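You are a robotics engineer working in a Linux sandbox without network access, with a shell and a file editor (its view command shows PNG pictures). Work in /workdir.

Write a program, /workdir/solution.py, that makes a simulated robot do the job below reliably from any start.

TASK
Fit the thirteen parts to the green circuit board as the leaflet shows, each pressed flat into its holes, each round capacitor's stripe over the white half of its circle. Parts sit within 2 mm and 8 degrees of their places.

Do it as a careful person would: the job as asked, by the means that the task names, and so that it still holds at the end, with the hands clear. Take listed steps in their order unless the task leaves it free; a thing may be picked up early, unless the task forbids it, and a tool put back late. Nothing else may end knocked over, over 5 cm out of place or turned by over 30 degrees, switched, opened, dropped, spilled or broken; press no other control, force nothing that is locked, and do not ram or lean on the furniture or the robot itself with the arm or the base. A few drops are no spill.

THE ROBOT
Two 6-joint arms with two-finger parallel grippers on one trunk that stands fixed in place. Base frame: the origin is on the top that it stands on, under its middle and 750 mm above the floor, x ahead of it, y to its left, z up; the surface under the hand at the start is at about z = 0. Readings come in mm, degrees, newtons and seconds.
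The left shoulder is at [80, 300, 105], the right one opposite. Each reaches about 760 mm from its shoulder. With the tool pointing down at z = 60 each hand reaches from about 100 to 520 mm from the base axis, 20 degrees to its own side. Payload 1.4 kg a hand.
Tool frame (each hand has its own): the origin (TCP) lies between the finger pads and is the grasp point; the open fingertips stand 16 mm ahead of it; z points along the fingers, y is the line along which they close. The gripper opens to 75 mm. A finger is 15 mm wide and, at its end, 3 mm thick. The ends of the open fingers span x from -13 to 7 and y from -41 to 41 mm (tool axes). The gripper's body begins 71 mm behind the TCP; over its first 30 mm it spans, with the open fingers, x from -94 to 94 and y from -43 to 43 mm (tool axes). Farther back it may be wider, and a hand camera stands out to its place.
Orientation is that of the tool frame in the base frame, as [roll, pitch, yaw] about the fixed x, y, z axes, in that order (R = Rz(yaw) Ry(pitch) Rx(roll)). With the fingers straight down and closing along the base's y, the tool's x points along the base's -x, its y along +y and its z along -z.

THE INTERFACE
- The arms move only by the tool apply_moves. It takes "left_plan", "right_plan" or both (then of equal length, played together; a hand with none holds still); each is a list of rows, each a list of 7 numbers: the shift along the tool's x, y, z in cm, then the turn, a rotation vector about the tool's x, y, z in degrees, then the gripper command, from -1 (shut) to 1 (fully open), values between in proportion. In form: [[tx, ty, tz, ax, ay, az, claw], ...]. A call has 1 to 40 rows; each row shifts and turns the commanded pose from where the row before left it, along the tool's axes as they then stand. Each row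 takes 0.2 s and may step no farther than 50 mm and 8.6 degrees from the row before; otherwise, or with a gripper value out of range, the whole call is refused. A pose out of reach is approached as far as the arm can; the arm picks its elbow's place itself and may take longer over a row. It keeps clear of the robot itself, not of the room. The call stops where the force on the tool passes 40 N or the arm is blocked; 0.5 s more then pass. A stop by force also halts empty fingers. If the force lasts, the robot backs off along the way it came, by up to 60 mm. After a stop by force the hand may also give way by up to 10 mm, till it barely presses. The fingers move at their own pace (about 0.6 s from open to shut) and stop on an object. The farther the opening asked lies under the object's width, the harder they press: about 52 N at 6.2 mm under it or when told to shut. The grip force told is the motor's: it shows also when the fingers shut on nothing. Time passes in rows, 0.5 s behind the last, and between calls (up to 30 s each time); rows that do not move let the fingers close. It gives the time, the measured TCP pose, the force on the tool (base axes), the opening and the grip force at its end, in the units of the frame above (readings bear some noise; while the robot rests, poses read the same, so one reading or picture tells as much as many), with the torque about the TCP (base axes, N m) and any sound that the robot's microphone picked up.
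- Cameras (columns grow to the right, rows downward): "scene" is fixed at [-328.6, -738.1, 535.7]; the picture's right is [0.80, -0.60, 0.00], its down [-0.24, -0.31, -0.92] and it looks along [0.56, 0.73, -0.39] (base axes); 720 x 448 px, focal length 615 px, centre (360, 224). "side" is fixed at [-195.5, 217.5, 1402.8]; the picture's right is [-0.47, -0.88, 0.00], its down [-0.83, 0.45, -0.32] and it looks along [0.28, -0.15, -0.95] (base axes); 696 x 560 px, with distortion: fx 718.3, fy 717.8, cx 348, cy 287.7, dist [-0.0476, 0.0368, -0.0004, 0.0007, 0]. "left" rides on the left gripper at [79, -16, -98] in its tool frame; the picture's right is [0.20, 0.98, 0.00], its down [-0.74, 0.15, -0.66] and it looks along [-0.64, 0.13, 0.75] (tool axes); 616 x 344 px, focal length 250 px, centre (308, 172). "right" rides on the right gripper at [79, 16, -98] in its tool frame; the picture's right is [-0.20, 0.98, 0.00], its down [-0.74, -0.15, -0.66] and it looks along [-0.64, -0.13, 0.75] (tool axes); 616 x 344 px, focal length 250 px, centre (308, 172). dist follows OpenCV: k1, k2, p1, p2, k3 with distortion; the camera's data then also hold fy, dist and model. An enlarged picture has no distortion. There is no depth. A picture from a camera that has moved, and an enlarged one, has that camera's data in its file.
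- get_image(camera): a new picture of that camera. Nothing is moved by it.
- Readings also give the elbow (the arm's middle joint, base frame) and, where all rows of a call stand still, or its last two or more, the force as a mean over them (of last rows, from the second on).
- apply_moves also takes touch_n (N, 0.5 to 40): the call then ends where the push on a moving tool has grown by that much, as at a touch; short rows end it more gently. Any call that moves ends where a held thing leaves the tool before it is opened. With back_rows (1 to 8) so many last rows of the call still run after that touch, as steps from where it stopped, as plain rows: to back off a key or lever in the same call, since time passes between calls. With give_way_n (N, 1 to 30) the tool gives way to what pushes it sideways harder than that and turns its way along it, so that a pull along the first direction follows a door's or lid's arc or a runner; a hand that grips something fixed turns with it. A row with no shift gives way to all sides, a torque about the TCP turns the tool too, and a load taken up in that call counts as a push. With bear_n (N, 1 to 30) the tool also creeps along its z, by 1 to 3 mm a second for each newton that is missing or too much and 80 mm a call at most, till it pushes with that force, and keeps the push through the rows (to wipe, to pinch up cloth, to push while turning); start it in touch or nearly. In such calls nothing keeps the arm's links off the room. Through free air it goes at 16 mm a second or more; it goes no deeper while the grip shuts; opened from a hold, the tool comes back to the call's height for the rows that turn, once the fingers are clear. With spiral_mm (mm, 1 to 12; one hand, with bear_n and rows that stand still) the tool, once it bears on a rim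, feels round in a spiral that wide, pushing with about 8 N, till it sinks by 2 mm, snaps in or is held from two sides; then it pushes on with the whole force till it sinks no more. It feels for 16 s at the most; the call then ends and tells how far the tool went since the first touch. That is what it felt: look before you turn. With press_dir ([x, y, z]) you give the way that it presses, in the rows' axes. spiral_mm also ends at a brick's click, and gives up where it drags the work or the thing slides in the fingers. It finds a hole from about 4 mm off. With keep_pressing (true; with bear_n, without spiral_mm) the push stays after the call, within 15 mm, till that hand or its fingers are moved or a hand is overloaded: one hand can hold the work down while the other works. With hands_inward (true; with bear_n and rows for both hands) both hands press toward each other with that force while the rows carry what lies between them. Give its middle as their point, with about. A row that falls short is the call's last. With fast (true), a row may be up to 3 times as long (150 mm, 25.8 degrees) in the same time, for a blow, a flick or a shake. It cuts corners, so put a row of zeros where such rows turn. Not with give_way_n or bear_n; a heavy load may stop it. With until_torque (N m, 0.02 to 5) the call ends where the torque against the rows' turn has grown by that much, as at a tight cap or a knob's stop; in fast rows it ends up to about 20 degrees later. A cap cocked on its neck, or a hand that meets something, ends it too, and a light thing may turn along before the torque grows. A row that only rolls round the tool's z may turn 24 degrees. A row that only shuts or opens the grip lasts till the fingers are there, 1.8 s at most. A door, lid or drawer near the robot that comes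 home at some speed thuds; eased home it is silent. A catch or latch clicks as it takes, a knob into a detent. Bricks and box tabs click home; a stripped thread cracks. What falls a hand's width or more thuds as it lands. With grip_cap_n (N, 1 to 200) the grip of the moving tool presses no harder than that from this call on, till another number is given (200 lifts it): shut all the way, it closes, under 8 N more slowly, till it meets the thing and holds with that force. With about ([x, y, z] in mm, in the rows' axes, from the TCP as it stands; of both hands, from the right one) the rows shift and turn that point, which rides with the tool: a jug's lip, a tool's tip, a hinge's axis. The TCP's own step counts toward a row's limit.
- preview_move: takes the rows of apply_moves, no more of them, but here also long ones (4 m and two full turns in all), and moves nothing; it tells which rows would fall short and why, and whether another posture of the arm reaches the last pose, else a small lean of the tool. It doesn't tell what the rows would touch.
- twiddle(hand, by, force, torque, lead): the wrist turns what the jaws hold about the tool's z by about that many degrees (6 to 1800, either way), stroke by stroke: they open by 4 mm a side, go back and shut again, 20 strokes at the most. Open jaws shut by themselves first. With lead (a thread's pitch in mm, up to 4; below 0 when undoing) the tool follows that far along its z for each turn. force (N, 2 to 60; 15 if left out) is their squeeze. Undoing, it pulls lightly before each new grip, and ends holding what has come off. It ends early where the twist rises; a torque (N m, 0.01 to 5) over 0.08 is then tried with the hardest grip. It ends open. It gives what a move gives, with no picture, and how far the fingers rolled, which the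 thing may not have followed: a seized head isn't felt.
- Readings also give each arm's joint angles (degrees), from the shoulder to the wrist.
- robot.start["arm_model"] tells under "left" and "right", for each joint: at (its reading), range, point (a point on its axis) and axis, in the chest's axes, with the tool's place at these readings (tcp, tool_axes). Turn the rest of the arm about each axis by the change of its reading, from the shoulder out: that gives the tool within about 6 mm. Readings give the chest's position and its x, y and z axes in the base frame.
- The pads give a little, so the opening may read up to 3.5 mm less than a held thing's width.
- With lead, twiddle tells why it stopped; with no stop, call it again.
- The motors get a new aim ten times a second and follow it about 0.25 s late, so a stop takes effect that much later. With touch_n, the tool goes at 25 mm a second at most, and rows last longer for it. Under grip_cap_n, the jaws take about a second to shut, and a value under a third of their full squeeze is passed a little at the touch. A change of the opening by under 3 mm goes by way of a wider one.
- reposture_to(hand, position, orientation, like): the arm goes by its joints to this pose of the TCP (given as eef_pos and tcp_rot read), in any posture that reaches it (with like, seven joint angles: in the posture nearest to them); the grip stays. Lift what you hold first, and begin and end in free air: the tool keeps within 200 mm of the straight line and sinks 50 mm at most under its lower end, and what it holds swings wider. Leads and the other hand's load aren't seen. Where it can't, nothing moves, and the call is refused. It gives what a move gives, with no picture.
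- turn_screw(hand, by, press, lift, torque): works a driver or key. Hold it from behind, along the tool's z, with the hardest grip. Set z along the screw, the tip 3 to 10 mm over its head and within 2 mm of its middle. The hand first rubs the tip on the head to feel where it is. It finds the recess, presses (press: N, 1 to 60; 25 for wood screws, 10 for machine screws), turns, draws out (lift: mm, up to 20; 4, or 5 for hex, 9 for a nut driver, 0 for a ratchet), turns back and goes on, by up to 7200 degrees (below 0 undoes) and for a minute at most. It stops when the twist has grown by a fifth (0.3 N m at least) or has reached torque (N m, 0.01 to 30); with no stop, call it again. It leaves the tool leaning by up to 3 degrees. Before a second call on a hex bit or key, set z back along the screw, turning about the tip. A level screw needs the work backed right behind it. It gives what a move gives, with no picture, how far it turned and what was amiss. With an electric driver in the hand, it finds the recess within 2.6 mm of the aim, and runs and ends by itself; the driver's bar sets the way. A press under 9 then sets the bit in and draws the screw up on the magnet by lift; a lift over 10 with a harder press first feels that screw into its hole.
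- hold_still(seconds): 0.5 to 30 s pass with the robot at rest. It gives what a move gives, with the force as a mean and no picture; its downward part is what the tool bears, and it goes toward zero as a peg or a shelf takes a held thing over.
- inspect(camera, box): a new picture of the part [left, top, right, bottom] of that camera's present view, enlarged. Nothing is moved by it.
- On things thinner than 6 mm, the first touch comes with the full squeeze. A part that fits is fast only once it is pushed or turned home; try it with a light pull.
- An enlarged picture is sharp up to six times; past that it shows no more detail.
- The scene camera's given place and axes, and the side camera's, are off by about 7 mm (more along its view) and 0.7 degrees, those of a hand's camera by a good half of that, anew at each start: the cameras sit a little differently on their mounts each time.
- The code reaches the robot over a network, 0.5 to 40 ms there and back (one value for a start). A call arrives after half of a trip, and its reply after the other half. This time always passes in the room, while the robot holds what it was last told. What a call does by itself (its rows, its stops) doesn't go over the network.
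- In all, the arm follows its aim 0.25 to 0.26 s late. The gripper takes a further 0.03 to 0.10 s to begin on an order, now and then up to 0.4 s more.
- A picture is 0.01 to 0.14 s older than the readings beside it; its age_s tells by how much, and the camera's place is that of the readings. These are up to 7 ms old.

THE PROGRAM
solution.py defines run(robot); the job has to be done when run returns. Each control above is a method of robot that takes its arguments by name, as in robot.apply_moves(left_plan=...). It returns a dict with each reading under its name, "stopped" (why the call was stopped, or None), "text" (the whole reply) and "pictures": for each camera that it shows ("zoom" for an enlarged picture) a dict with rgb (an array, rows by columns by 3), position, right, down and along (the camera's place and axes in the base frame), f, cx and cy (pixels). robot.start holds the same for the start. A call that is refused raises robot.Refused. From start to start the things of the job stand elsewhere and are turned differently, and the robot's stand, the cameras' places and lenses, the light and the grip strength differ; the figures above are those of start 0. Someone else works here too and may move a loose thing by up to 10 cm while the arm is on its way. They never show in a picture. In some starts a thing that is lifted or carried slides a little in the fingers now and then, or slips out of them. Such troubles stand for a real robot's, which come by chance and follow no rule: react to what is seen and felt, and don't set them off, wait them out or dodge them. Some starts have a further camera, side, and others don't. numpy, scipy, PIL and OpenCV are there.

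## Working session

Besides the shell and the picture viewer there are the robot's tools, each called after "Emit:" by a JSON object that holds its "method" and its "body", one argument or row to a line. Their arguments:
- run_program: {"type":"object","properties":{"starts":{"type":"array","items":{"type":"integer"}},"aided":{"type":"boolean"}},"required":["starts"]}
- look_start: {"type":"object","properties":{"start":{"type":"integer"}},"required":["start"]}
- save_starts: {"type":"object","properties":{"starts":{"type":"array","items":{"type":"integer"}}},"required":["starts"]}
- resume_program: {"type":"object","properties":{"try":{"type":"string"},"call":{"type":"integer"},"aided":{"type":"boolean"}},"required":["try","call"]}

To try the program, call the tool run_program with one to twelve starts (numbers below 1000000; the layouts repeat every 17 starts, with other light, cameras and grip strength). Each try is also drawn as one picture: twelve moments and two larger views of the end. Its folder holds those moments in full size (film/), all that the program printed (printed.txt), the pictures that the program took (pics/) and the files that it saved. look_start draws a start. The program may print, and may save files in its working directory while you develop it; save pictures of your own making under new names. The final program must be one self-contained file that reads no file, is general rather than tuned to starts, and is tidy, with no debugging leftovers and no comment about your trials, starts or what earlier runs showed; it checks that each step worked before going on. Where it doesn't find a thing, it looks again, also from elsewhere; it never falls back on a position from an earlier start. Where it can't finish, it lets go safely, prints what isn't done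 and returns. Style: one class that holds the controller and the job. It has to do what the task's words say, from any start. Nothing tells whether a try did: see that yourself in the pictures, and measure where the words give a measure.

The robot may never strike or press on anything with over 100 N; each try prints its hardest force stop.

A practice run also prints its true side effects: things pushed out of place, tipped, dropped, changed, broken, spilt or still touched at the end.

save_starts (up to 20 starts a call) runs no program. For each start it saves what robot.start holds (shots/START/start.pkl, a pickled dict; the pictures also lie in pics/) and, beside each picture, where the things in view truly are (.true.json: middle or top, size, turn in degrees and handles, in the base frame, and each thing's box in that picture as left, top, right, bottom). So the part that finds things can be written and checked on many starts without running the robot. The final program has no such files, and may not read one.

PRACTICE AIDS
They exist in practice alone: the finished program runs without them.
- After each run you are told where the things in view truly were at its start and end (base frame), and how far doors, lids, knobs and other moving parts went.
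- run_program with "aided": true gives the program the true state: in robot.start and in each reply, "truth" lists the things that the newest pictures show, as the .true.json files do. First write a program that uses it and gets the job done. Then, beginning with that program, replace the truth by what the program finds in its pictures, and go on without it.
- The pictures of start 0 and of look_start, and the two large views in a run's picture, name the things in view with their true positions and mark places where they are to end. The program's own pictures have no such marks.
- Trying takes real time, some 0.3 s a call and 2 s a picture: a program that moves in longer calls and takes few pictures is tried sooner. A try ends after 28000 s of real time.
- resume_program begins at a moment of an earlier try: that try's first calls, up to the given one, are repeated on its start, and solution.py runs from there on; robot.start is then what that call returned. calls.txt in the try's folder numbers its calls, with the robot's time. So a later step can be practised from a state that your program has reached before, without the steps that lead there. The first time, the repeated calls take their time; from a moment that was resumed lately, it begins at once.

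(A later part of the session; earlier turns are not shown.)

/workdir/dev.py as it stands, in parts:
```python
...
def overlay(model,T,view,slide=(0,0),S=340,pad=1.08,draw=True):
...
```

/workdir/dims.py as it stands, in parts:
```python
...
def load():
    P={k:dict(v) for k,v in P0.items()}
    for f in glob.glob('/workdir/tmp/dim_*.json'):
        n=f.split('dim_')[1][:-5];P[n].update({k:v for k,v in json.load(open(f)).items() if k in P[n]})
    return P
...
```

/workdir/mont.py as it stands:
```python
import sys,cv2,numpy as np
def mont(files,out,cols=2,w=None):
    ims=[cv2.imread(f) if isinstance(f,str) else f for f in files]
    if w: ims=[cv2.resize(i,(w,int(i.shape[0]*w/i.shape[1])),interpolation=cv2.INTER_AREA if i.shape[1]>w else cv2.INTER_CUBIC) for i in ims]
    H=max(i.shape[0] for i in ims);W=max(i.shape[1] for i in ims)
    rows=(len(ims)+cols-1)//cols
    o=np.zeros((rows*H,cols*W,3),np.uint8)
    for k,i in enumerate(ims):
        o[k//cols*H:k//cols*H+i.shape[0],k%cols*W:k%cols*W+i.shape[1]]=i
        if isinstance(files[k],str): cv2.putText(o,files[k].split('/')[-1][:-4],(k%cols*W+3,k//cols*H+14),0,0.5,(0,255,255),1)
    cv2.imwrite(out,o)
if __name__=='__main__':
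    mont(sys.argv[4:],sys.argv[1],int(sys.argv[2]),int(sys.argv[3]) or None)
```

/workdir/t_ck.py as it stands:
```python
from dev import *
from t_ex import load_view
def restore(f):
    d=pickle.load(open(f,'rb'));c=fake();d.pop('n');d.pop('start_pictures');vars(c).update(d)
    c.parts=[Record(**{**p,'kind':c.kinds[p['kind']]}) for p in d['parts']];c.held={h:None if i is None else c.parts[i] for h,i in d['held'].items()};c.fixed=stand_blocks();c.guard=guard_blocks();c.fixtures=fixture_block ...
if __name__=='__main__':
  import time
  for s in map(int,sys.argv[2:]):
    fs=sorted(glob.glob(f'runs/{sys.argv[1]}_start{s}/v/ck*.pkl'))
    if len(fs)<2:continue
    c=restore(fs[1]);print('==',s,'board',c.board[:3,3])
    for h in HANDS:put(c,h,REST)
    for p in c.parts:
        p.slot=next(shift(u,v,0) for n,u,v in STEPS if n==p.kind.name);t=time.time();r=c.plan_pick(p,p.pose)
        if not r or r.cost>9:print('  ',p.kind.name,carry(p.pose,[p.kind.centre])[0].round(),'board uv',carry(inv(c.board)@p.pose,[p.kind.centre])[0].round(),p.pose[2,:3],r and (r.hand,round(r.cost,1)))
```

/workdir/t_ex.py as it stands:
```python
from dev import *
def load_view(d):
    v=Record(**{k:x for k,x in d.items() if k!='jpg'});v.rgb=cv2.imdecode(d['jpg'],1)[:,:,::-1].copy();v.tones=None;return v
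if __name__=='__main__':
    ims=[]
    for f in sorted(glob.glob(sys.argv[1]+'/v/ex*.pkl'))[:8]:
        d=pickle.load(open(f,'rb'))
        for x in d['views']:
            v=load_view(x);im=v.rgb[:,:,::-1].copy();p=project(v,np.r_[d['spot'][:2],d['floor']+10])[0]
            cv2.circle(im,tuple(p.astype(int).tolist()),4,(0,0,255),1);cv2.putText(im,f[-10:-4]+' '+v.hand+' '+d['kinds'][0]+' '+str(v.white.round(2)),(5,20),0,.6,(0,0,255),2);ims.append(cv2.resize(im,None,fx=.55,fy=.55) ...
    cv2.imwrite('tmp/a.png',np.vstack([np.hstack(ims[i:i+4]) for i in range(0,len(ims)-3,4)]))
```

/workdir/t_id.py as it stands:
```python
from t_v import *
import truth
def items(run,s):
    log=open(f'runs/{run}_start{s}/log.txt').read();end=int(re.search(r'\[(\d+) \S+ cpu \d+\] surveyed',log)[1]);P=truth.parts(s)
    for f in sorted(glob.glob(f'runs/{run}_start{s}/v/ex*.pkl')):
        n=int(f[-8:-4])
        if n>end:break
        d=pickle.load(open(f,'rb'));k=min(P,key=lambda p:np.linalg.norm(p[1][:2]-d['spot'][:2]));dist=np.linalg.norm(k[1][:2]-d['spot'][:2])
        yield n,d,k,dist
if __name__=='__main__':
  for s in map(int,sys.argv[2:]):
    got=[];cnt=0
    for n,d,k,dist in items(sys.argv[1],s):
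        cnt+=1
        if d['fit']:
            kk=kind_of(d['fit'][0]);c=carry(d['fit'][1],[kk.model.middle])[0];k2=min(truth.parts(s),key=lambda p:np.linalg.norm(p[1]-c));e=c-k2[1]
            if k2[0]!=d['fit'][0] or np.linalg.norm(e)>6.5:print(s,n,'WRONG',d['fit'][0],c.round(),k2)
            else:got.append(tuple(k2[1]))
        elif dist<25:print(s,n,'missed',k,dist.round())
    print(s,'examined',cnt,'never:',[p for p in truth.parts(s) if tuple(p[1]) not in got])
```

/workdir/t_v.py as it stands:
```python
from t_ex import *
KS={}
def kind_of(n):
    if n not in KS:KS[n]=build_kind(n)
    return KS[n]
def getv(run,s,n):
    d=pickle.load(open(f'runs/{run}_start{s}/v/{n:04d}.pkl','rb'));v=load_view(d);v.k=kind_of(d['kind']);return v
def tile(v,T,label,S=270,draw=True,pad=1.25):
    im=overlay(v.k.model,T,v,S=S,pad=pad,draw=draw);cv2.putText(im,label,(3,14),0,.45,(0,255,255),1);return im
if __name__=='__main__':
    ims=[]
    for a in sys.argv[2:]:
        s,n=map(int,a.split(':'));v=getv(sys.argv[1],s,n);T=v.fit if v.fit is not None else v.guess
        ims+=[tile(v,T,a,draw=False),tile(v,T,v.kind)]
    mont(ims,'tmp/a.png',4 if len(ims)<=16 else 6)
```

View /workdir/tmp/a.png

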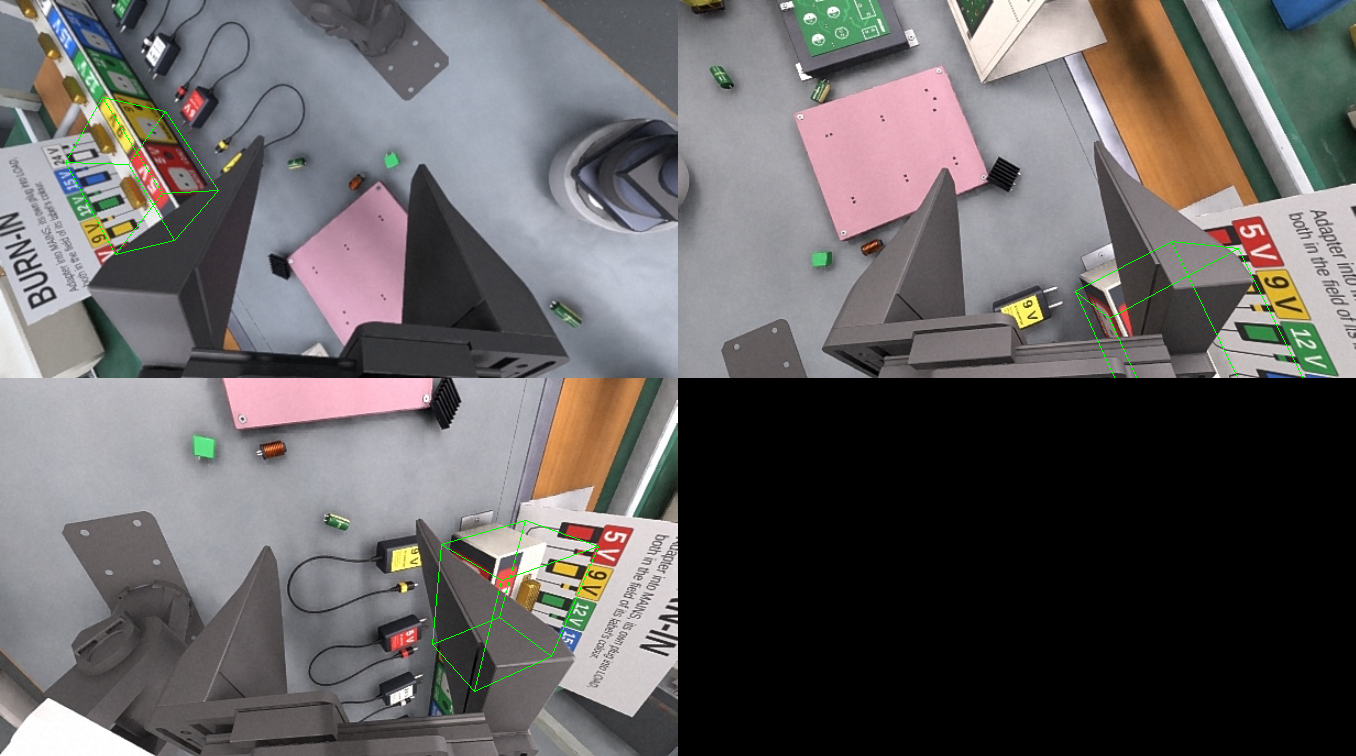

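```bash
cd /workdir && sed -n '/surveyed/,$p' runs/025_start36/log.txt | cut -c1-200 | grep -v "stops so far" | grep -v "heard: " | head -130
```

```text
[337 385s cpu 38] surveyed, lacking [] oddments 4
   plan left cost 4.6 at [186.  46.   7.] up [-0.67 -0.74 -0.01] tip [0.8 1.6 2.6] lean 18 open 27
[337 385s cpu 41] pick
     #342 fit [ 0.84 -0.32  0.2  -1.4  -1.41  0.45] sup 0.78 col 0.81 len 119 swell -0.3
  trail call 344 left [ 0.26 -1.3  -1.21  2.7   0.95  0.3 ] q [ 53.4   -3.98 133.78  35.96  91.68  61.44]
       land [ 1.7   5.47 -3.05 -1.06  0.65  0.55] room -4 F [-1.1, 1.7, 7.4]
  trail call 346 left [ 0.54 -1.53 -1.32  3.29  0.96  0.62] q [ 53.82  -3.88 133.79  35.71  91.8   62.23]
       land [ 3.27  3.59 -2.76 -0.93  0.61  0.14] room -3 F [-0.7, 1.7, 8.3]
  trail call 348 left [ 0.49 -1.61 -1.57  3.52  1.15  0.51] q [ 53.6   -3.69 133.66  35.28  92.02  62.02]
       land [ 0.64  2.53 -1.97 -0.75  0.18  0.13] room -2 F [-1.7, 3.0, 10.6]
  trail call 350 left [ 0.3  -2.01 -1.54  3.93  0.89  0.37] q [ 53.39  -3.95 133.91  35.69  91.63  61.94]
       land [ 1.9   5.02 -2.82 -0.96  0.67  0.03] room -4 F [-2.1, 4.0, 13.3]
  TROUBLE Trouble the left fingers did not get to their place @ ['advance', 'take', 'take', 'pick', 'pick', 'dock', 'dock']
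   plan left cost 6.2 at [185.  46.   7.] up [-0.65 -0.76 -0.03] tip [ 2.2  2.6 -3. ] lean 2 open 27
[352 411s cpu 44] pick
     #356 fit [ 1.22  0.33  0.05 15.06 -1.72 -0.89] sup 0.71 col 0.78 len 133 swell 0.0
       land [-1.62 -3.05 -1.15  0.6  -0.05  0.19] room -3 F [-0.3, 1.3, 3.6]
       land [ 1.24 -1.11 -1.06  0.22  0.05 -0.13] room -1 F [-0.3, 0.7, 4.0]
     grasp opening 11.8 of 13.2 force 59
     #363 fit [-1.12  0.16 -1.76  0.89  0.58  1.11] sup 0.67 col 0.80 len 71 swell 0.9
[363 430s cpu 45] hand_over left cost 3.3 taken tip [ 1.   1.7 12. ] z [ 0.  0. -1.]
     #366 fit [ 0.07  0.26 -0.    1.21 -1.17  1.14] sup 0.61 col 0.85 len 73 swell 0.8
     #369 fit [ 0.49 -0.25 -1.18  0.15  0.04 -0.26] sup 0.75 col 0.59 len 101 swell 0.5
     #371 fit [ 0.83 -0.13 -1.33  0.26 -0.05 -0.21] sup 0.79 col 0.74 len 103 swell 0.5
       land [-1.52 -1.16  2.12  0.11  0.29  0.34] room -4 F [4.5, -0.6, 0.0]
       land [ 0.54 -0.94 -0.63 -0.02  0.1   0.4 ] room -4 F [5.2, -0.3, -0.9]
     grasp opening 11.7 of 13.2 force 59
     #380 fit [ 0.43 -0.42 -0.19  0.39  0.58 -1.15] sup 0.75 col 0.83 len 100 swell 0.5
[380 451s cpu 45] FAILED coil
[380 451s cpu 45] put_down right
[390 467s cpu 45] ========= small capacitor
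   plan right cost 3.6 at [105. -80.   5.] up [-0.03 -1.    0.  ] tip [0.1 3.  1.8] lean 10 open 27
[390 467s cpu 47] pick
     #393 fit [-1.31  0.4   0.15 -0.98  0.34  0.5 ] sup 0.74 col 0.40 len 158 swell -0.1
       land [ 1.36  0.25  1.52 -0.01  0.36  0.24] room -2 F [0.8, 1.1, 4.2]
       land [-0.55 -1.15 -0.04  0.06  0.05  0.17] room -1 F [0.7, 0.3, 1.3]
     grasp opening 11.1 of 12.6 force 59
     #400 fit [-0.96 -0.76 -0.71 13.87 -0.63 -4.07] sup 0.81 col 0.46 len 126 swell 0.0
[400 481s cpu 47] hand_over right cost 2.0 taken tip [ 0.  0. 15.] z [ 0.  0. -1.]
     #404 fit [ 0.04 -0.65 -0.06 -1.63 -0.12 -1.2 ] sup 0.85 col 0.48 len 127 swell -0.4
     #407 fit [ 0.05 -0.28  0.64 -0.5  -0.24  0.3 ] sup 0.80 col 0.25 len 116 swell -0.2
     #409 fit [ 0.93  0.09  0.72 -0.72  0.33  0.49] sup 0.75 col 0.15 len 118 swell -0.1
       land [ 0.3   6.43 -2.79 -1.2   0.37  0.24] room -2 F [-1.9, 7.7, 2.0]
  TROUBLE Trouble the left fingers did not get to their place @ ['advance', 'bring', 'bring', 'hand_over', 'hand_over', 'dock', 'dock']
[413 501s cpu 48] hand_over right cost 2.0 taken tip [ 0.  0. 15.] z [ 0.  0. -1.]
     #418 fit [ 0.02 -0.56 -0.05 -0.55  0.03 -1.02] sup 0.85 col 0.34 len 127 swell -0.4
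     #421 fit [ 0.19 -0.68  2.08 -0.65  0.28  0.25] sup 0.83 col 0.10 len 116 swell -0.8
     #423 fit [-0.48 -0.54  2.17 -0.51  0.31  0.45] sup 0.82 col 0.12 len 115 swell -0.8
       land [ 0.59  2.63  1.84 -0.43  0.05 -0.32] room -7 F [-3.5, 1.8, 0.0]
       land [ 0.19  1.9   1.08 -0.15  0.08  0.2 ] room -5 F [-3.6, 2.4, 0.5]
       land [ 0.57  0.06  0.01  0.01  0.04 -0.02] room -5 F [-3.1, 2.2, -1.4]
     grasp opening 11.0 of 12.6 force 59
     #434 fit [ 0.02  0.49  0.3  -0.19  0.17 -0.43] sup 0.86 col 0.20 len 104 swell -0.5
[434 528s cpu 48] present left
     #440 fit [ 0.04  0.47 -0.03 -0.09  0.1   0.03] sup 0.87 col 0.13 len 104 swell -0.5
     roll #443 [-0.  0. -0.] sup 0.77 col 0.31 slides [-0.   -0.   -0.55  1.11]
    PRESENTED turn [ 0.12 -0.22  0.05]
[443 540s cpu 48] insert left tip [-0.1 -0.7 15.3] z [ 0. -0. -1.]
     #448 fit [ 0.05  0.52 -0.03 -0.17  0.4  -1.37] sup 0.78 col 0.52 len 105 swell -0.4
     #450 fit [-0.    0.52 -0.07 -0.18 -0.2  -1.41] sup 0.78 col 0.43 len 105 swell -0.5
    line_up 3 bias [ 0.16  0.06 -0.4   0.09 -0.32 -0.11]
    press 5.0 kin [ 0.58 -1.25  3.38 -0.04  0.5  -0.1 ] F [0.0, -1.0, 7.7]
     #459 fit [ 0.03  0.43 -0.03  0.06  0.13 -0.93] sup 0.79 col 0.37 len 105 swell -0.6
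     seat: off [ 0.65 -1.17  2.51] turn [-0.52  0.4  -0.01] ray [ 0.28  0.46 -0.84] axis at h 1.5 stray 1.2 t 1.2 out
     #463 fit [ 0.08  0.11  0.08 -0.23 -0.2  -1.15] sup 0.75 col 0.39 len 105 swell -1.9
    line_up 1 bias [ 0.16  0.06 -0.4   0.09 -0.32 -0.11]
  !! call 467 heard snap
    press 5.0 kin [ 0.09 -1.09  2.09 -0.09  0.38 -0.15] F [1.5, -1.7, 7.3]
  trail call 468 left [ 0.15 -3.2  -2.72  4.94  0.04  0.28] q [45.25 22.67 94.55 66.49 88.42 -0.35]
    press 14.0 kin [-0.13 -1.12  2.77 -0.03  0.46 -0.04] F [-1.2, 0.0, 15.4]
[471 575s cpu 49] measure
     roll #478 [0.   0.02 0.  ] sup 0.67 col 0.41 slides [-0.01 -0.01 -0.    0.01]
   MEASURED small capacitor [-0.08  0.09  0.11  0.14  0.26  1.23]
[478 579s cpu 49] done small capacitor
[478 579s cpu 49] ========= small capacitor
   plan right cost 3.2 at [ 149. -208.    6.] up [-0.04 -1.   -0.01] tip [0.1 3.8 1. ] lean 10 open 27
[478 579s cpu 50] pick
  ?? preview 481 right hand would fall short: row 16 (row 16: the arm would meet the robot's body; short by 6.0 mm and 1.0 degrees; another posture of the arm reaches the last pose) of 18
  TROUBLE NoWay no free way for the right arm @ ['advance', 'take', 'take', 'pick', 'pick', 'approach', 'travel']
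   plan left cost 5.8 at [ 149. -208.    6.] up [-0.04 -1.   -0.01] tip [ 0.6  2.1 -1.5] lean 15 open 20
[481 584s cpu 52] pick
     #484 fit [ 1.42 -0.18  0.39  1.4   1.1   0.22] sup 0.76 col 0.44 len 111 swell -0.3
       land [-2.08  1.98  0.44 -0.6  -0.13  0.15] room -5 F [-2.0, 6.5, 0.5]
       land [ 1.19  1.52 -0.12  0.11 -0.21 -0.3 ] room -4 F [-0.4, 6.3, 0.5]
     grasp opening 11.1 of 12.6 force 59
     #491 fit [ 0.08 -0.15  0.25 -9.75 -0.16  1.87] sup 0.80 col 0.20 len 87 swell -0.2
[491 601s cpu 53] hand_over left cost 2.3 taken tip [ 0.5  1.9 15. ] z [ 0.  0. -1.]
     #495 fit [ 0.01 -0.1   0.04 -0.23 -0.92  1.95] sup 0.74 col 0.26 len 87 swell -0.6
     #498 fit [ 2.08  1.    0.03 -1.17 -0.42  0.05] sup 0.79 col -0.08 len 119 swell 0.3
     #500 fit [ 2.23  1.   -0.49 -1.04 -0.3   0.12] sup 0.81 col -0.06 len 123 swell 0.5
       land [-1.54 -0.31  0.94  0.16 -0.1   0.08] room -3 F [2.5, -1.9, 0.4]
       land [ 0.07  0.5  -0.63  0.15  0.35  0.13] room -3 F [2.4, -2.8, 0.2]
     grasp opening 11.1 of 12.6 force 58
     #509 fit [ 1.25 -0.83 -0.74 -0.14  0.33 -0.08] sup 0.85 col 0.21 len 113 swell 1.6
[509 622s cpu 53] present right
     #515 fit [ 0.1  -0.77 -0.07 -0.43  0.32 -0.08] sup 0.78 col 0.27 len 114 swell 1.2
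     roll #518 [ 0.   -0.01 -0.  ] sup 0.68 col 0.48 slides [ 0.    0.    0.74 -3.9 ]
    PRESENTED turn [0.13 0.02 1.71]
[518 636s cpu 54] insert right tip [ 0.1  3.2 14.8] z [ 0. -0. -1.]
     #523 fit [ 0.09 -0.84 -0.08 -0.22  0.49  1.59] sup 0.74 col 0.33 len 114 swell 1.2
     #525 fit [ 0.05 -0.74 -0.1  -0.59 -0.09  0.93] sup 0.73 col 0.37 len 114 swell 1.3
    line_up 4 bias [ 0.06 -0.23 -0.14 -0.01 -0.24 -0.02]
    press 5.0 kin [ 1.26 -0.95  0.44  0.19 -0.4  -0.14] F [-0.4, -0.8, 3.6]
     #536 fit [ 0.01 -0.8  -0.13 -0.21 -0.24  1.43] sup 0.81 col 0.39 len 114 swell 1.4
     seat: off [ 1.83 -0.44  0.59] turn [ 0.16 -0.85 -0.2 ] ray [ 0.26  0.43 -0.87] axis at h 1.6 stray 1.8 t -1.1 out
     #540 fit [ 0.11 -0.48  0.02 -0.15 -0.24  1.44] sup 0.73 col 0.32 len 123 swell -0.7
    line_up 1 bias [ 0.06 -0.23 -0.14 -0.01 -0.24 -0.02]
    press 5.0 kin [ 0.35  0.64  3.62  0.17 -0.04 -0.28] F [0.3, 1.6, 8.2]
     #545 fit [-0.01 -0.4  -0.05 -0.27 -0.18  0.84] sup 0.73 col 0.42 len 122 swell -0.5
     seat: off [-0.15  0.51  3.51] turn [ 0.26  0.01 -0.23] ray [ 0.24  0.42 -0.87] axis at h 4.2 stray 0.4 t -0.8 entered
  trail call 546 right [ 0.   -4.54 -2.67  1.61 -4.14  0.19] q [58.19 34.23 75.99 67.43 89.83 73.58]
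    press 14.0 kin [ 0.04  0.17  3.35  0.19  0.15 -0.26] F [-0.1, 1.8, 17.4]
     #547 fit [ 0.04 -0.4  -0.02 -0.29  0.06  0.82] sup 0.73 col 0.40 len 122 swell -0.5
     seat: off [-0.18  0.48  3.34] turn [ 0.22  0.08 -0.21] ray [ 0.24  0.42 -0.87] axis at h 3.9 stray 0.4 t -0.7 entered
     #551 fit [ 0.04 -0.23  0.03 -0.34 -0.19  0.72] sup 0.71 col 0.30 len 123 swell -1.3
    line_up 2 bias [ 0.12 -0.08 -0.36  0.11 -0.21  0.1 ]
    press 5.0 kin [ 0.04  0.38  5.53  0.27  0.13 -0.43] F [0.0, 0.1, 7.2]
     #558 fit [-0.01 -0.25 -0.   -0.29  0.04  0.92] sup 0.72 col 0.37 len 123 swell -1.4
     seat: off [-0.56  0.1   5.37] turn [ 0.09  0.13 -0.34] ray [ 0.24  0.42 -0.88] axis at h 5.0 stray 0.5 t 0.4 out
     #562 fit [ 0.02 -0.32 -0.01 -0.31  0.27  0.96] sup 0.70 col 0.31 len 123 swell -1.0
    line_up 1 bias [ 0.12 -0.08 -0.36  0.11 -0.21  0.1 ]
    press 5.0 kin [ 0.41  0.89  4.72  0.17  0.15 -0.34] F [-0.3, 0.3, 7.0]
     #567 fit [-0.02 -0.33 -0.03 -0.3  -0.27  0.97] sup 0.74 col 0.34 len 123 swell -0.9
     seat: off [-0.36  0.57  4.8 ] turn [ 0.25  0.05 -0.29] ray [ 0.24  0.42 -0.88] axis at h 5.4 stray 0.6 t -0.7 out
     #571 fit [ 0.01 -0.34 -0.01 -0.2   0.12  0.97] sup 0.70 col 0.30 len 123 swell -0.9
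    line_up 1 bias [ 0.12 -0.08 -0.36  0.11 -0.21  0.1 ]
    press 5.0 kin [-0.8  -0.63  4.25  0.19  0.06 -0.15] F [-1.8, -1.3, 5.3]
     #576 fit [ 0.01 -0.35 -0.01 -0.24 -0.01  1.04] sup 0.73 col 0.37 len 123 swell -1.0
     seat: off [-0.49  0.2   4.32] turn [ 0.12  0.16 -0.26] ray [ 0.24  0.42 -0.88] axis at h 4.2 stray 0.5 t 0.1 entered
  trail call 577 right [ 0.1  -4.55 -2.82  1.74 -4.26  0.26] q [58.18 34.15 76.12 67.31 89.71 73.58]
```

```bash
cd /workdir && sed -n '/surveyed/,$p' runs/025_start36/log.txt | cut -c1-200 | grep -v "stops so far" | grep -v "heard: " | tail -n +131 | grep -v "fit \[" | head -90;  cat src/i_grasps.py
```

```text
    press 14.0 kin [-0.75 -1.24  4.12  0.13  0.19 -0.14] F [-2.1, -2.3, 14.5]
     seat: off [-0.51  0.26  4.21] turn [ 0.15  0.16 -0.25] ray [ 0.24  0.42 -0.88] axis at h 4.2 stray 0.6 t 0.1 entered
    line_up 4 bias [ 0.06 -0.18 -0.4   0.11  0.21  0.07]
    press 5.0 kin [ 0.05  0.2   4.99 -0.47 -0.06  0.11] F [1.6, 2.6, 8.5]
     seat: off [-0.36 -0.61  4.85] turn [-0.62 -0.23  0.17] ray [ 0.24  0.41 -0.88] axis at h 3.5 stray 0.0 t 1.5 entered
  trail call 595 right [-0.09 -4.17 -3.49  2.35 -4.75 -0.27] q [57.96 34.49 75.68 67.69 89.14 72.98]
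    press 14.0 kin [-0.01 -0.27  4.99 -0.4   0.14  0.13] F [0.8, 1.9, 17.5]
     seat: off [-0.62 -0.48  4.58] turn [-0.29  0.32  0.18] ray [ 0.23  0.41 -0.88] axis at h 3.2 stray 0.3 t 1.5 entered
    line_up 1 bias [ 0.06 -0.18 -0.4   0.11  0.21  0.07]
    press 5.0 kin [ 0.01 -1.06  4.59 -0.34  0.08 -0.32] F [1.2, 2.2, 8.3]
     seat: off [ 0.13 -1.27  4.31] turn [-0.52 -0.13 -0.23] ray [ 0.24  0.41 -0.88] axis at h 2.4 stray 0.8 t 2.2 out
    line_up 3 bias [-0.06 -0.31  0.06 -0.2   0.06 -0.03]
    press 5.0 kin [-1.02 -0.92  5.53 -0.43  0.67  0.09] F [-0.2, 2.0, 8.7]
     seat: off [-1.15 -0.95  4.93] turn [-0.34  0.49  0.08] ray [ 0.23  0.41 -0.88] axis at h 2.3 stray 0.5 t 2.9 entered
  trail call 619 right [ 0.15 -4.53 -2.97  1.86 -5.   -0.1 ] q [58.07 34.24 76.17 67.19 88.96 73.1 ]
    press 14.0 kin [-2.13 -3.54  5.31 -0.41  0.59  0.38] F [-0.6, 0.6, 16.9]
     board moved [-1.21 -2.96  0.54 -0.11  0.12  0.31]
     seat: off [-1.11 -0.98  4.8 ] turn [-0.44  0.5   0.09] ray [ 0.23  0.41 -0.88] axis at h 2.2 stray 0.5 t 3.0 entered
  trail call 621 right [ 0.05 -7.18 -4.01  2.51 -7.74 -0.12] q [58.02 34.2  76.89 66.9  89.07 73.14]
    press 23.0 kin [ 0.26 -3.53  2.66 -0.62  0.24  0.2 ] F [-1.4, 1.0, 25.8]
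     board moved [ 1.37 -2.68 -2.5  -0.34 -0.29  0.18]
     seat: off [-1.15 -0.91  4.69] turn [-0.26  0.54  0.08] ray [ 0.23  0.41 -0.88] axis at h 2.2 stray 0.6 t 2.9 entered
  !! call 624 heard pop
  TROUBLE Trouble the small capacitor did not go into its holes @ ['advance', 'bring', 'bring', 'insert', 'insert']
[625 749s cpu 56] put_down right
[638 766s cpu 57] examine [121. -45.  17.] small capacitor [124. -66.   5.] up [ 0.53 -0.85 -0.  ] sup 0.64 col 0.76 score 124 lead 7.6
   plan right cost 2.4 at [125. -68.   5.] up [ 0.53 -0.85 -0.  ] tip [-2.   3.3  4.5] lean 0 open 27
[638 766s cpu 58] pick
       land [ 1.74  0.01  1.48 -0.14  0.53  0.16] room -3 F [1.0, -0.2, 2.4]
       land [-0.15 -0.88  0.07  0.27  0.04  0.17] room -2 F [1.0, 0.1, 1.6]
     grasp opening 11.1 of 12.6 force 59
[648 780s cpu 58] hand_over right cost 2.0 taken tip [ 0.  0. 15.] z [ 0.  0. -1.]
       land [-2.26  2.15  2.32 -0.64 -0.43 -0.28] room -5 F [-2.0, 3.0, -0.3]
       land [-1.05  1.19  0.61 -0.08 -0.36 -0.09] room -4 F [-2.2, 2.7, -1.1]
     grasp opening 11.1 of 12.6 force 59
[666 806s cpu 59] present left
     roll #675 [-0.03 -0.    0.51] sup 0.71 col 0.22 slides [-0.    0.    0.24  2.35]
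    PRESENTED turn [   0.28    0.29 -151.09]
[675 817s cpu 59] put_down left
[691 845s cpu 60] examine [105. -71.  17.] small capacitor [107. -84.   5.] up [ 0.38 -0.92  0.  ] sup 0.61 col 0.68 score 136 lead 3.6
   plan right cost 3.4 at [108. -86.   5.] up [ 0.38 -0.92  0.  ] tip [-1.1  2.7  1.8] lean 10 open 27
[691 845s cpu 61] pick
  ?? preview 692 right hand would fall short: row 23 (row 23: the arm would meet the robot's body; short by 11.0 mm and 2.0 degrees; no clear posture reaches the last pose from here; it d of 23
  TROUBLE NoWay no free way for the right arm @ ['advance', 'take', 'take', 'pick', 'pick', 'approach', 'travel']
   plan left cost 4.2 at [108. -86.   5.] up [ 0.38 -0.92  0.  ] tip [-1.   2.4 -1.3] lean 10 open 27
[692 845s cpu 61] pick
       land [ 4.35 -1.37 -0.58  0.33  0.88  0.15] room -2 F [-0.2, -4.3, 0.1]
       land [ 2.3  -0.7  -0.07 -0.06  0.27  0.17] room -2 F [-0.6, -4.1, 0.8]
     grasp opening 11.2 of 12.6 force 59
[704 865s cpu 62] hand_over left cost 2.1 taken tip [ 0.2 -0.3 14.3] z [-0.09  0.15 -0.98]
       land [-2.09 -1.52  0.79  0.09 -0.49  0.45] room -5 F [-0.2, -1.1, 1.9]
       land [-1.51 -0.86 -0.11 -0.03 -0.05  0.06] room -5 F [-0.7, -2.1, 2.5]
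     grasp opening 11.0 of 12.6 force 59
[722 884s cpu 62] FAILED small capacitor
[722 884s cpu 62] put_down right
[731 904s cpu 63] ========= small capacitor
Traceback (most recent call last):
  File "solution.py", line 2723, in run
    try:c.work()
        ~~~~~~^^
  File "solution.py", line 2570, in work
    self.fit_step(name, slot)
    ~~~~~~~~~~~~~^^^^^^^^^^^^
  File "solution.py", line 2646, in fit_step
    if s.reply['time_s']>OPT.get('limit',1e9):raise SystemExit('time')
                                              ^^^^^^^^^^^^^^^^^^^^^^^^
SystemExit: time

[731 904s cpu 63] end rss 257


# ---------------------------------------------------------------- grasps, as tool poses in a part's frame

TIP = FINGER[0, 0]
TIP_MIDDLE = FINGER[0, 1:3].mean()


def grasp_width(kind, G):
    return np.full(G.shape[:-2], kind.size[0]) if kind.round else kind.size[np.argmax(np.abs(G[..., :3, 1]), -1)]


def grasps(kind, P, lean):
    """The grasps of a part at the pose P in which the tool leans by so many degrees at most."""
    up = P[2, :3]
    azimuths = np.degrees(np.arctan2(up[1], up[0])) + np.arange(0, 360, 15) if kind.round else np.arange(0, 360, 90)
    R = (axis_rot(2, azimuths - 90)[:, None] @ TOOL_DOWN @ axis_rot(1, np.arange(-180, 180, 10))).reshape(-1, 3, 3)
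    R = R[(R[:, :, 2] @ up < -np.cos(np.radians(lean))) & (np.abs(R[:, :, 1] @ up) < (0.3 if kind.round else 0.55))]
    k, side, depth = (a.ravel() for a in np.meshgrid(np.arange(len(R)), np.arange(-14, 15, 2.0), (7, 8.5, 10, 11.5, 13, 16, 20)))
    near = ((kind.body - kind.centre) @ R)[..., 2].min(1)
    G = pose(R[k], kind.centre + np.einsum("nij,nj->ni", R[k], np.c_[side - TIP_MIDDLE, 0 * side, near[k] + depth - TIP]))
    return G[(np.abs(G[:, 2, 2]) < 0.7) | (np.abs(side) <= 4 + depth * np.abs(G[:, 2, 0]))]


def pad_cover(kind, G):
    """The area (mm2) by which a finger's pad lies on the part, and how far that area's middle is off the part's axis."""
    steps = (np.arange(12) + 0.5) / 12
    across = unit(np.cross(G[:, :3, 1], UP))
    breadth = np.full(len(G), 5.0) if kind.round else np.abs(across) @ kind.size
    a, z = (m.ravel() for m in np.meshgrid(steps - 0.5, steps * kind.size[2]))
    spots = (across * breadth[:, None])[:, None] * a[:, None] + UP * z[:, None]
    x, _, z = np.moveaxis((spots - G[:, None, :3, 3]) @ G[:, :3, :3], -1, 0)
    inside = np.minimum.reduce([TIP - z, z + 8, FINGER[0, 2] - x, (x - np.interp(-z, -FINGER[:, 0], FINGER[:, 1])) * 0.7])
    under = ramp(inside, -0.5, 2.0)
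    return under.mean(1) * breadth * kind.size[2] * (2 if kind.round else 1), under @ a * breadth / np.maximum(under.sum(1), 1e-6)


def shortfall(value, least, good):
    """A cost that is 0 from a good value on, 1 at the least value and endless below it."""
    return np.where(value < least, np.inf, ramp(value, good, least) ** 2)


def hold_cost(kind, G):
    """How poorly grasps hold a part."""
    area, off = np.concatenate([pad_cover(kind, some) for some in batches(G, 500)], axis=1)
    return 3 * shortfall(area, 16, 12 * kind.size.prod() ** (1 / 3) - 90) + (off / (1.5 if kind.round else 7)) ** 2


def squared(kind, grip):
    """A part's pose in the tool frame once the pads have centred it and laid themselves flat on it."""
    R = grip[:3, :3]
    normal = unit(R[:, :2] @ R[1, :2]) if kind.round else R[:, np.argmax(np.abs(R[1]))]
    centre = carry(grip, [kind.centre])[0]
    R = rot(np.degrees(np.arcsin(np.cross(normal * np.sign(normal[1]), (0, 1, 0))))) @ R
    return pose(R, centre * (1, 0, 1) - R @ kind.centre)


def part_block(kind, T):
    half = kind.size / 2
    return block(T, half[0], half[1], (0, kind.size[2]), kind.round)


def skin_gaps(T, widths, blocks):
    """How far the fingers, at each pose and opening, stay from the blocks."""
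    least, widths = np.empty(len(T)), np.round(widths + np.zeros(len(T)))
    for width in np.unique(widths):
        least[widths == width] = np.concatenate([gaps(place_balls(some, finger_skin(width)), blocks, 12.0) for some in batches(T[widths == width], 500)])
    return least


def hand_gaps(one, one_width, two, two_width, D):
    """The gap between two grippers' fingers and that between their bodies, with the second at poses D in the first's frame."""
    least = []
    for width, other, T in ((one_width, two_width, D), (two_width, one_width, inv(D))):
        pack, skin = finger_screen(round(float(width))), finger_skin(round(float(other)))
        points = carry(T, skin[skin[:, 2] > -25, :3]).reshape(-1, 3).T.astype(np.float32)
        heights = [(planes[:, :3] @ points + planes[:, 3:]).max(0) for planes in np.split(pack.planes, pack.first[1:])]
        least.append(np.min(heights, axis=0).reshape(len(D), -1).min(1))
    rear = [finger_balls(width)[finger_balls(width)[:, 2] < -30] for width in (one_width, two_width)]
    bodies = ball_gaps(np.r_[hand_balls(one), rear[0]], place_balls(D, np.r_[hand_balls(two), rear[1]]))
    return np.minimum(*least), bodies


def varied(G, cost, count):
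    """The cheapest grasps that differ from each other by more than a small shift along the fingers."""
    order, chosen = np.argsort(cost)[:np.isfinite(cost).sum()], []
    while len(order) and len(chosen) < count:
        chosen.append(order[0])
        apart = carry(inv(G[order[0]]), G[order, :3, 3]) / (1.0, 1.0, 4.0)
        order = order[(np.linalg.norm(apart, axis=1) > 1.5) | (angle_between(G[order], G[order[0]]) > 12)]
    return np.array(chosen, int)


def unrolled(kind, P, former):
    """The turn about its own axis that takes a round part's frame from P back to its former roll."""
    return turn(0, 0, rotvec(inv(P) @ former)[2] * kind.round)


def seating(kind, seat, P, eye):
    """What one view tells about a held part that is pushed against its seat; only its distance from the eye is unsure."""
    E = inv(seat) @ P
    ray = unit(E[:3, 3] - carry(inv(seat), [eye])[0])
    off = carry(E, kind.tips) - kind.tips
    depths = np.linspace(-4, 4, 81)
    moved = off + depths[:, None, None] * ray
    stray, height = np.linalg.norm(moved[..., :2].mean(1), axis=-1), moved[..., 2].mean(1)
    tilt = np.degrees(np.arccos(min(E[2, 2], 1.0)))
    return Record(home=((stray < 0.5) & (np.abs(height) < 0.6)).any() and tilt < 5, entered=((stray < 0.7) & (height < 4.0)).any(),
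                  deep=((stray < 0.7) & (height < 2.0)).any(),
                  to_surface=seat[:3, :3] @ ray * np.clip((PIN_LENGTH - off[:, 2].min()) / ray[2], -3, 3),
                  off=off.mean(0), ray=ray, turn=rotvec(E))


def sits_well(found):
    """Whether a part that has this pose against its seat is flat on the board and straight in its place."""
    turned = rotvec(found)
    return np.hypot(*found[:2, 3]) < 1.5 and found[2, 3] < 1.2 and np.hypot(*turned[:2]) < 4.5 and abs(turned[2]) < 5.5
```

```bash
cd /workdir && export OMP_NUM_THREADS=1; cat t_w.py; grep -n "PIN_LENGTH =" src/*.py; cat > t_ro.py <<'E'
from t_e2 import *
ims=[]
for a in sys.argv[2:]:
    s,n=map(int,a.split(':'));d=pickle.load(open(f'runs/{sys.argv[1]}_start{s}/v/ro{n:04d}.pkl','rb'));k=kind_of(d['kind'])
    for x,sl in zip(d['views'],d['slides']):
        v=load_view(x);ims+=[overlay(k.model,d['fit'],v,sl,S=340,pad=1.3,draw=dr) for dr in(False,True)]
mont(ims,'tmp/b.png',4)
E
python3 t_ro.py 025 36:518 36:675; python3 - <<'E'
import cv2,glob,numpy as np
ims=[]
for n in (536,545,547,558,567,576,594,620):
    f=glob.glob(f'/workdir/runs/025_start36/pics/{n}_zoom.png')
    if not f:print('no',n);continue
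    im=cv2.imread(f[0]);h,w=im.shape[:2];print(h,w);c=im[h//2-h//5:h//2+h//5,w//2-h//5:w//2+h//5];c=cv2.resize(c,(340,340),interpolation=cv2.INTER_CUBIC);cv2.putText(c,str(n),(3,14),0,.5,(0,255,255));ims.append(c)
from mont import mont
mont(ims,'/workdir/tmp/a.png',4)
E
```

```text
from t_v import *
ims=[]
for a in sys.argv[2:]:
    s,n=map(int,a.split(':'));v=getv(sys.argv[1],s,n);T=v.fit if v.fit is not None else v.guess
    im=overlay(v.k.model,T,v,S=230,pad=1.3,draw=False);im=(255*(im/255.)**(1/.7)).astype(np.uint8);cv2.putText(im,a,(3,14),0,.45,(0,255,255),1);cv2.putText(im,str(v.white.round(2)),(3,224),0,.4,(0,255,255),1)
    ims+=[im,tile(v,T,v.kind,230,pad=1.3)]
mont(ims,'tmp/a.png',6)
344 616
no 545
no 547
no 558
no 567
no 576
344 616
no 620
```

View /workdir/tmp/a.png

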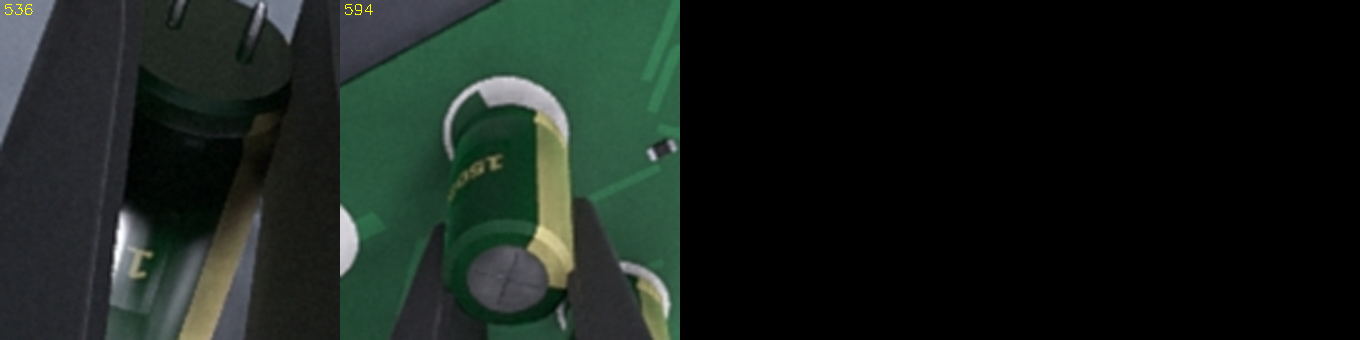

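View /workdir/tmp/b.png

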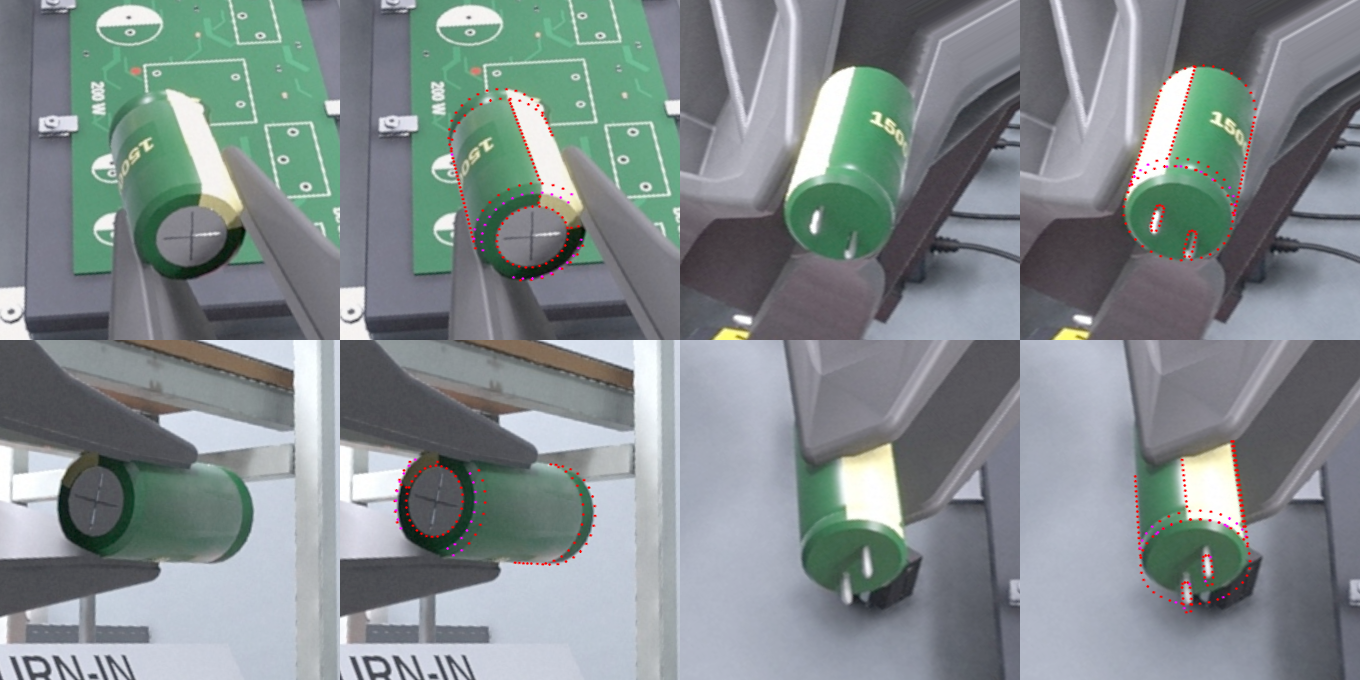

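```bash
cd /workdir && export OMP_NUM_THREADS=1; cat t_v.py; grep -n "PIN_LENGTH" src/b_shapes.py | head -3; grep -n -A16 "^STEPS" src/*.py; cat > t_ins.py <<'E'
from t_v import *
ims=[]
for a in sys.argv[2:]:
    s,n=map(int,a.split(':'));v=getv(sys.argv[1],s,n);T=v.fit if v.fit is not None else v.guess
    im=overlay(v.k.model,T,v,S=460,pad=2.0,draw=True);im=(255*(im/255.)**(1/.8)).astype(np.uint8);cv2.putText(im,a,(3,14),0,.45,(0,255,255),1)
    ims+=[im]
mont(ims,'tmp/a.png',3)
E
ls runs/025_start36/v | sed -n '/^05[2-9]\|^06[0-2]/p' | tr '\n' ' '; python3 t_ins.py 025 36:536 36:545 36:558 36:567 36:576 36:622
```

```text
from t_ex import *
KS={}
def kind_of(n):
    if n not in KS:KS[n]=build_kind(n)
    return KS[n]
def getv(run,s,n):
    d=pickle.load(open(f'runs/{run}_start{s}/v/{n:04d}.pkl','rb'));v=load_view(d);v.k=kind_of(d['kind']);return v
def tile(v,T,label,S=270,draw=True,pad=1.25):
    im=overlay(v.k.model,T,v,S=S,pad=pad,draw=draw);cv2.putText(im,label,(3,14),0,.45,(0,255,255),1);return im
if __name__=='__main__':
    ims=[]
    for a in sys.argv[2:]:
        s,n=map(int,a.split(':'));v=getv(sys.argv[1],s,n);T=v.fit if v.fit is not None else v.guess
        ims+=[tile(v,T,a,draw=False),tile(v,T,v.kind)]
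    mont(ims,'tmp/a.png',4 if len(ims)<=16 else 6)
6:PIN_LENGTH, PIN_RADIUS = 4.7, 0.48
57:    profile = [(0.1, -PIN_LENGTH), (PIN_RADIUS, 1.2 - PIN_LENGTH), (PIN_RADIUS, 0.0)]
src/f_board.py:6:STEPS = (("terminal", 100, 26), ("inlet", -98, -24), ("varistor", -64, 22), ("film capacitor", -94, 22),
src/f_board.py-7-         ("coil", 90, -6), ("choke", -62, -24), ("small capacitor", 61, -6), ("small capacitor", 61, -34),
src/f_board.py-8-         ("small capacitor", 90, -34), ("transformer", 23, 0), ("large capacitor", -22, -24),
src/f_board.py-9-         ("silver heat sink", -24, 27), ("black heat sink", 62, 31))
src/f_board.py-10-BOARD_HALF, BOARD_HEIGHT = (108.0, 48.0), 22.0
src/f_board.py-11-CIRCLES = {"coil": 7.2, "small capacitor": 7.0, "large capacitor": 13.1}
src/f_board.py-12-
src/f_board.py-13-
src/f_board.py-14-def rectangle(half_x, half_y):
src/f_board.py-15-    return np.array([(-half_x, -half_y), (half_x, -half_y), (half_x, half_y), (-half_x, half_y)], float)
src/f_board.py-16-
src/f_board.py-17-
src/f_board.py-18-def arc(radius, start=0.0, end=360.0):
src/f_board.py-19-    a = np.radians(np.linspace(start, end, round(radius ** 0.6 * (end - start) / 40) + 1))
src/f_board.py-20-    return radius * np.c_[np.cos(a), np.sin(a)]
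src/f_board.py-21-
src/f_board.py-22-
0523.pkl 0525.pkl 0536.pkl 0540.pkl 0545.pkl 0547.pkl 0551.pkl 0558.pkl 0562.pkl 0567.pkl 0571.pkl 0576.pkl 0578.pkl 0583.pkl 0594.pkl 0596.pkl 0600.pkl 0605.pkl 0609.pkl 0618.pkl 0620.pkl 0622.pkl 
```

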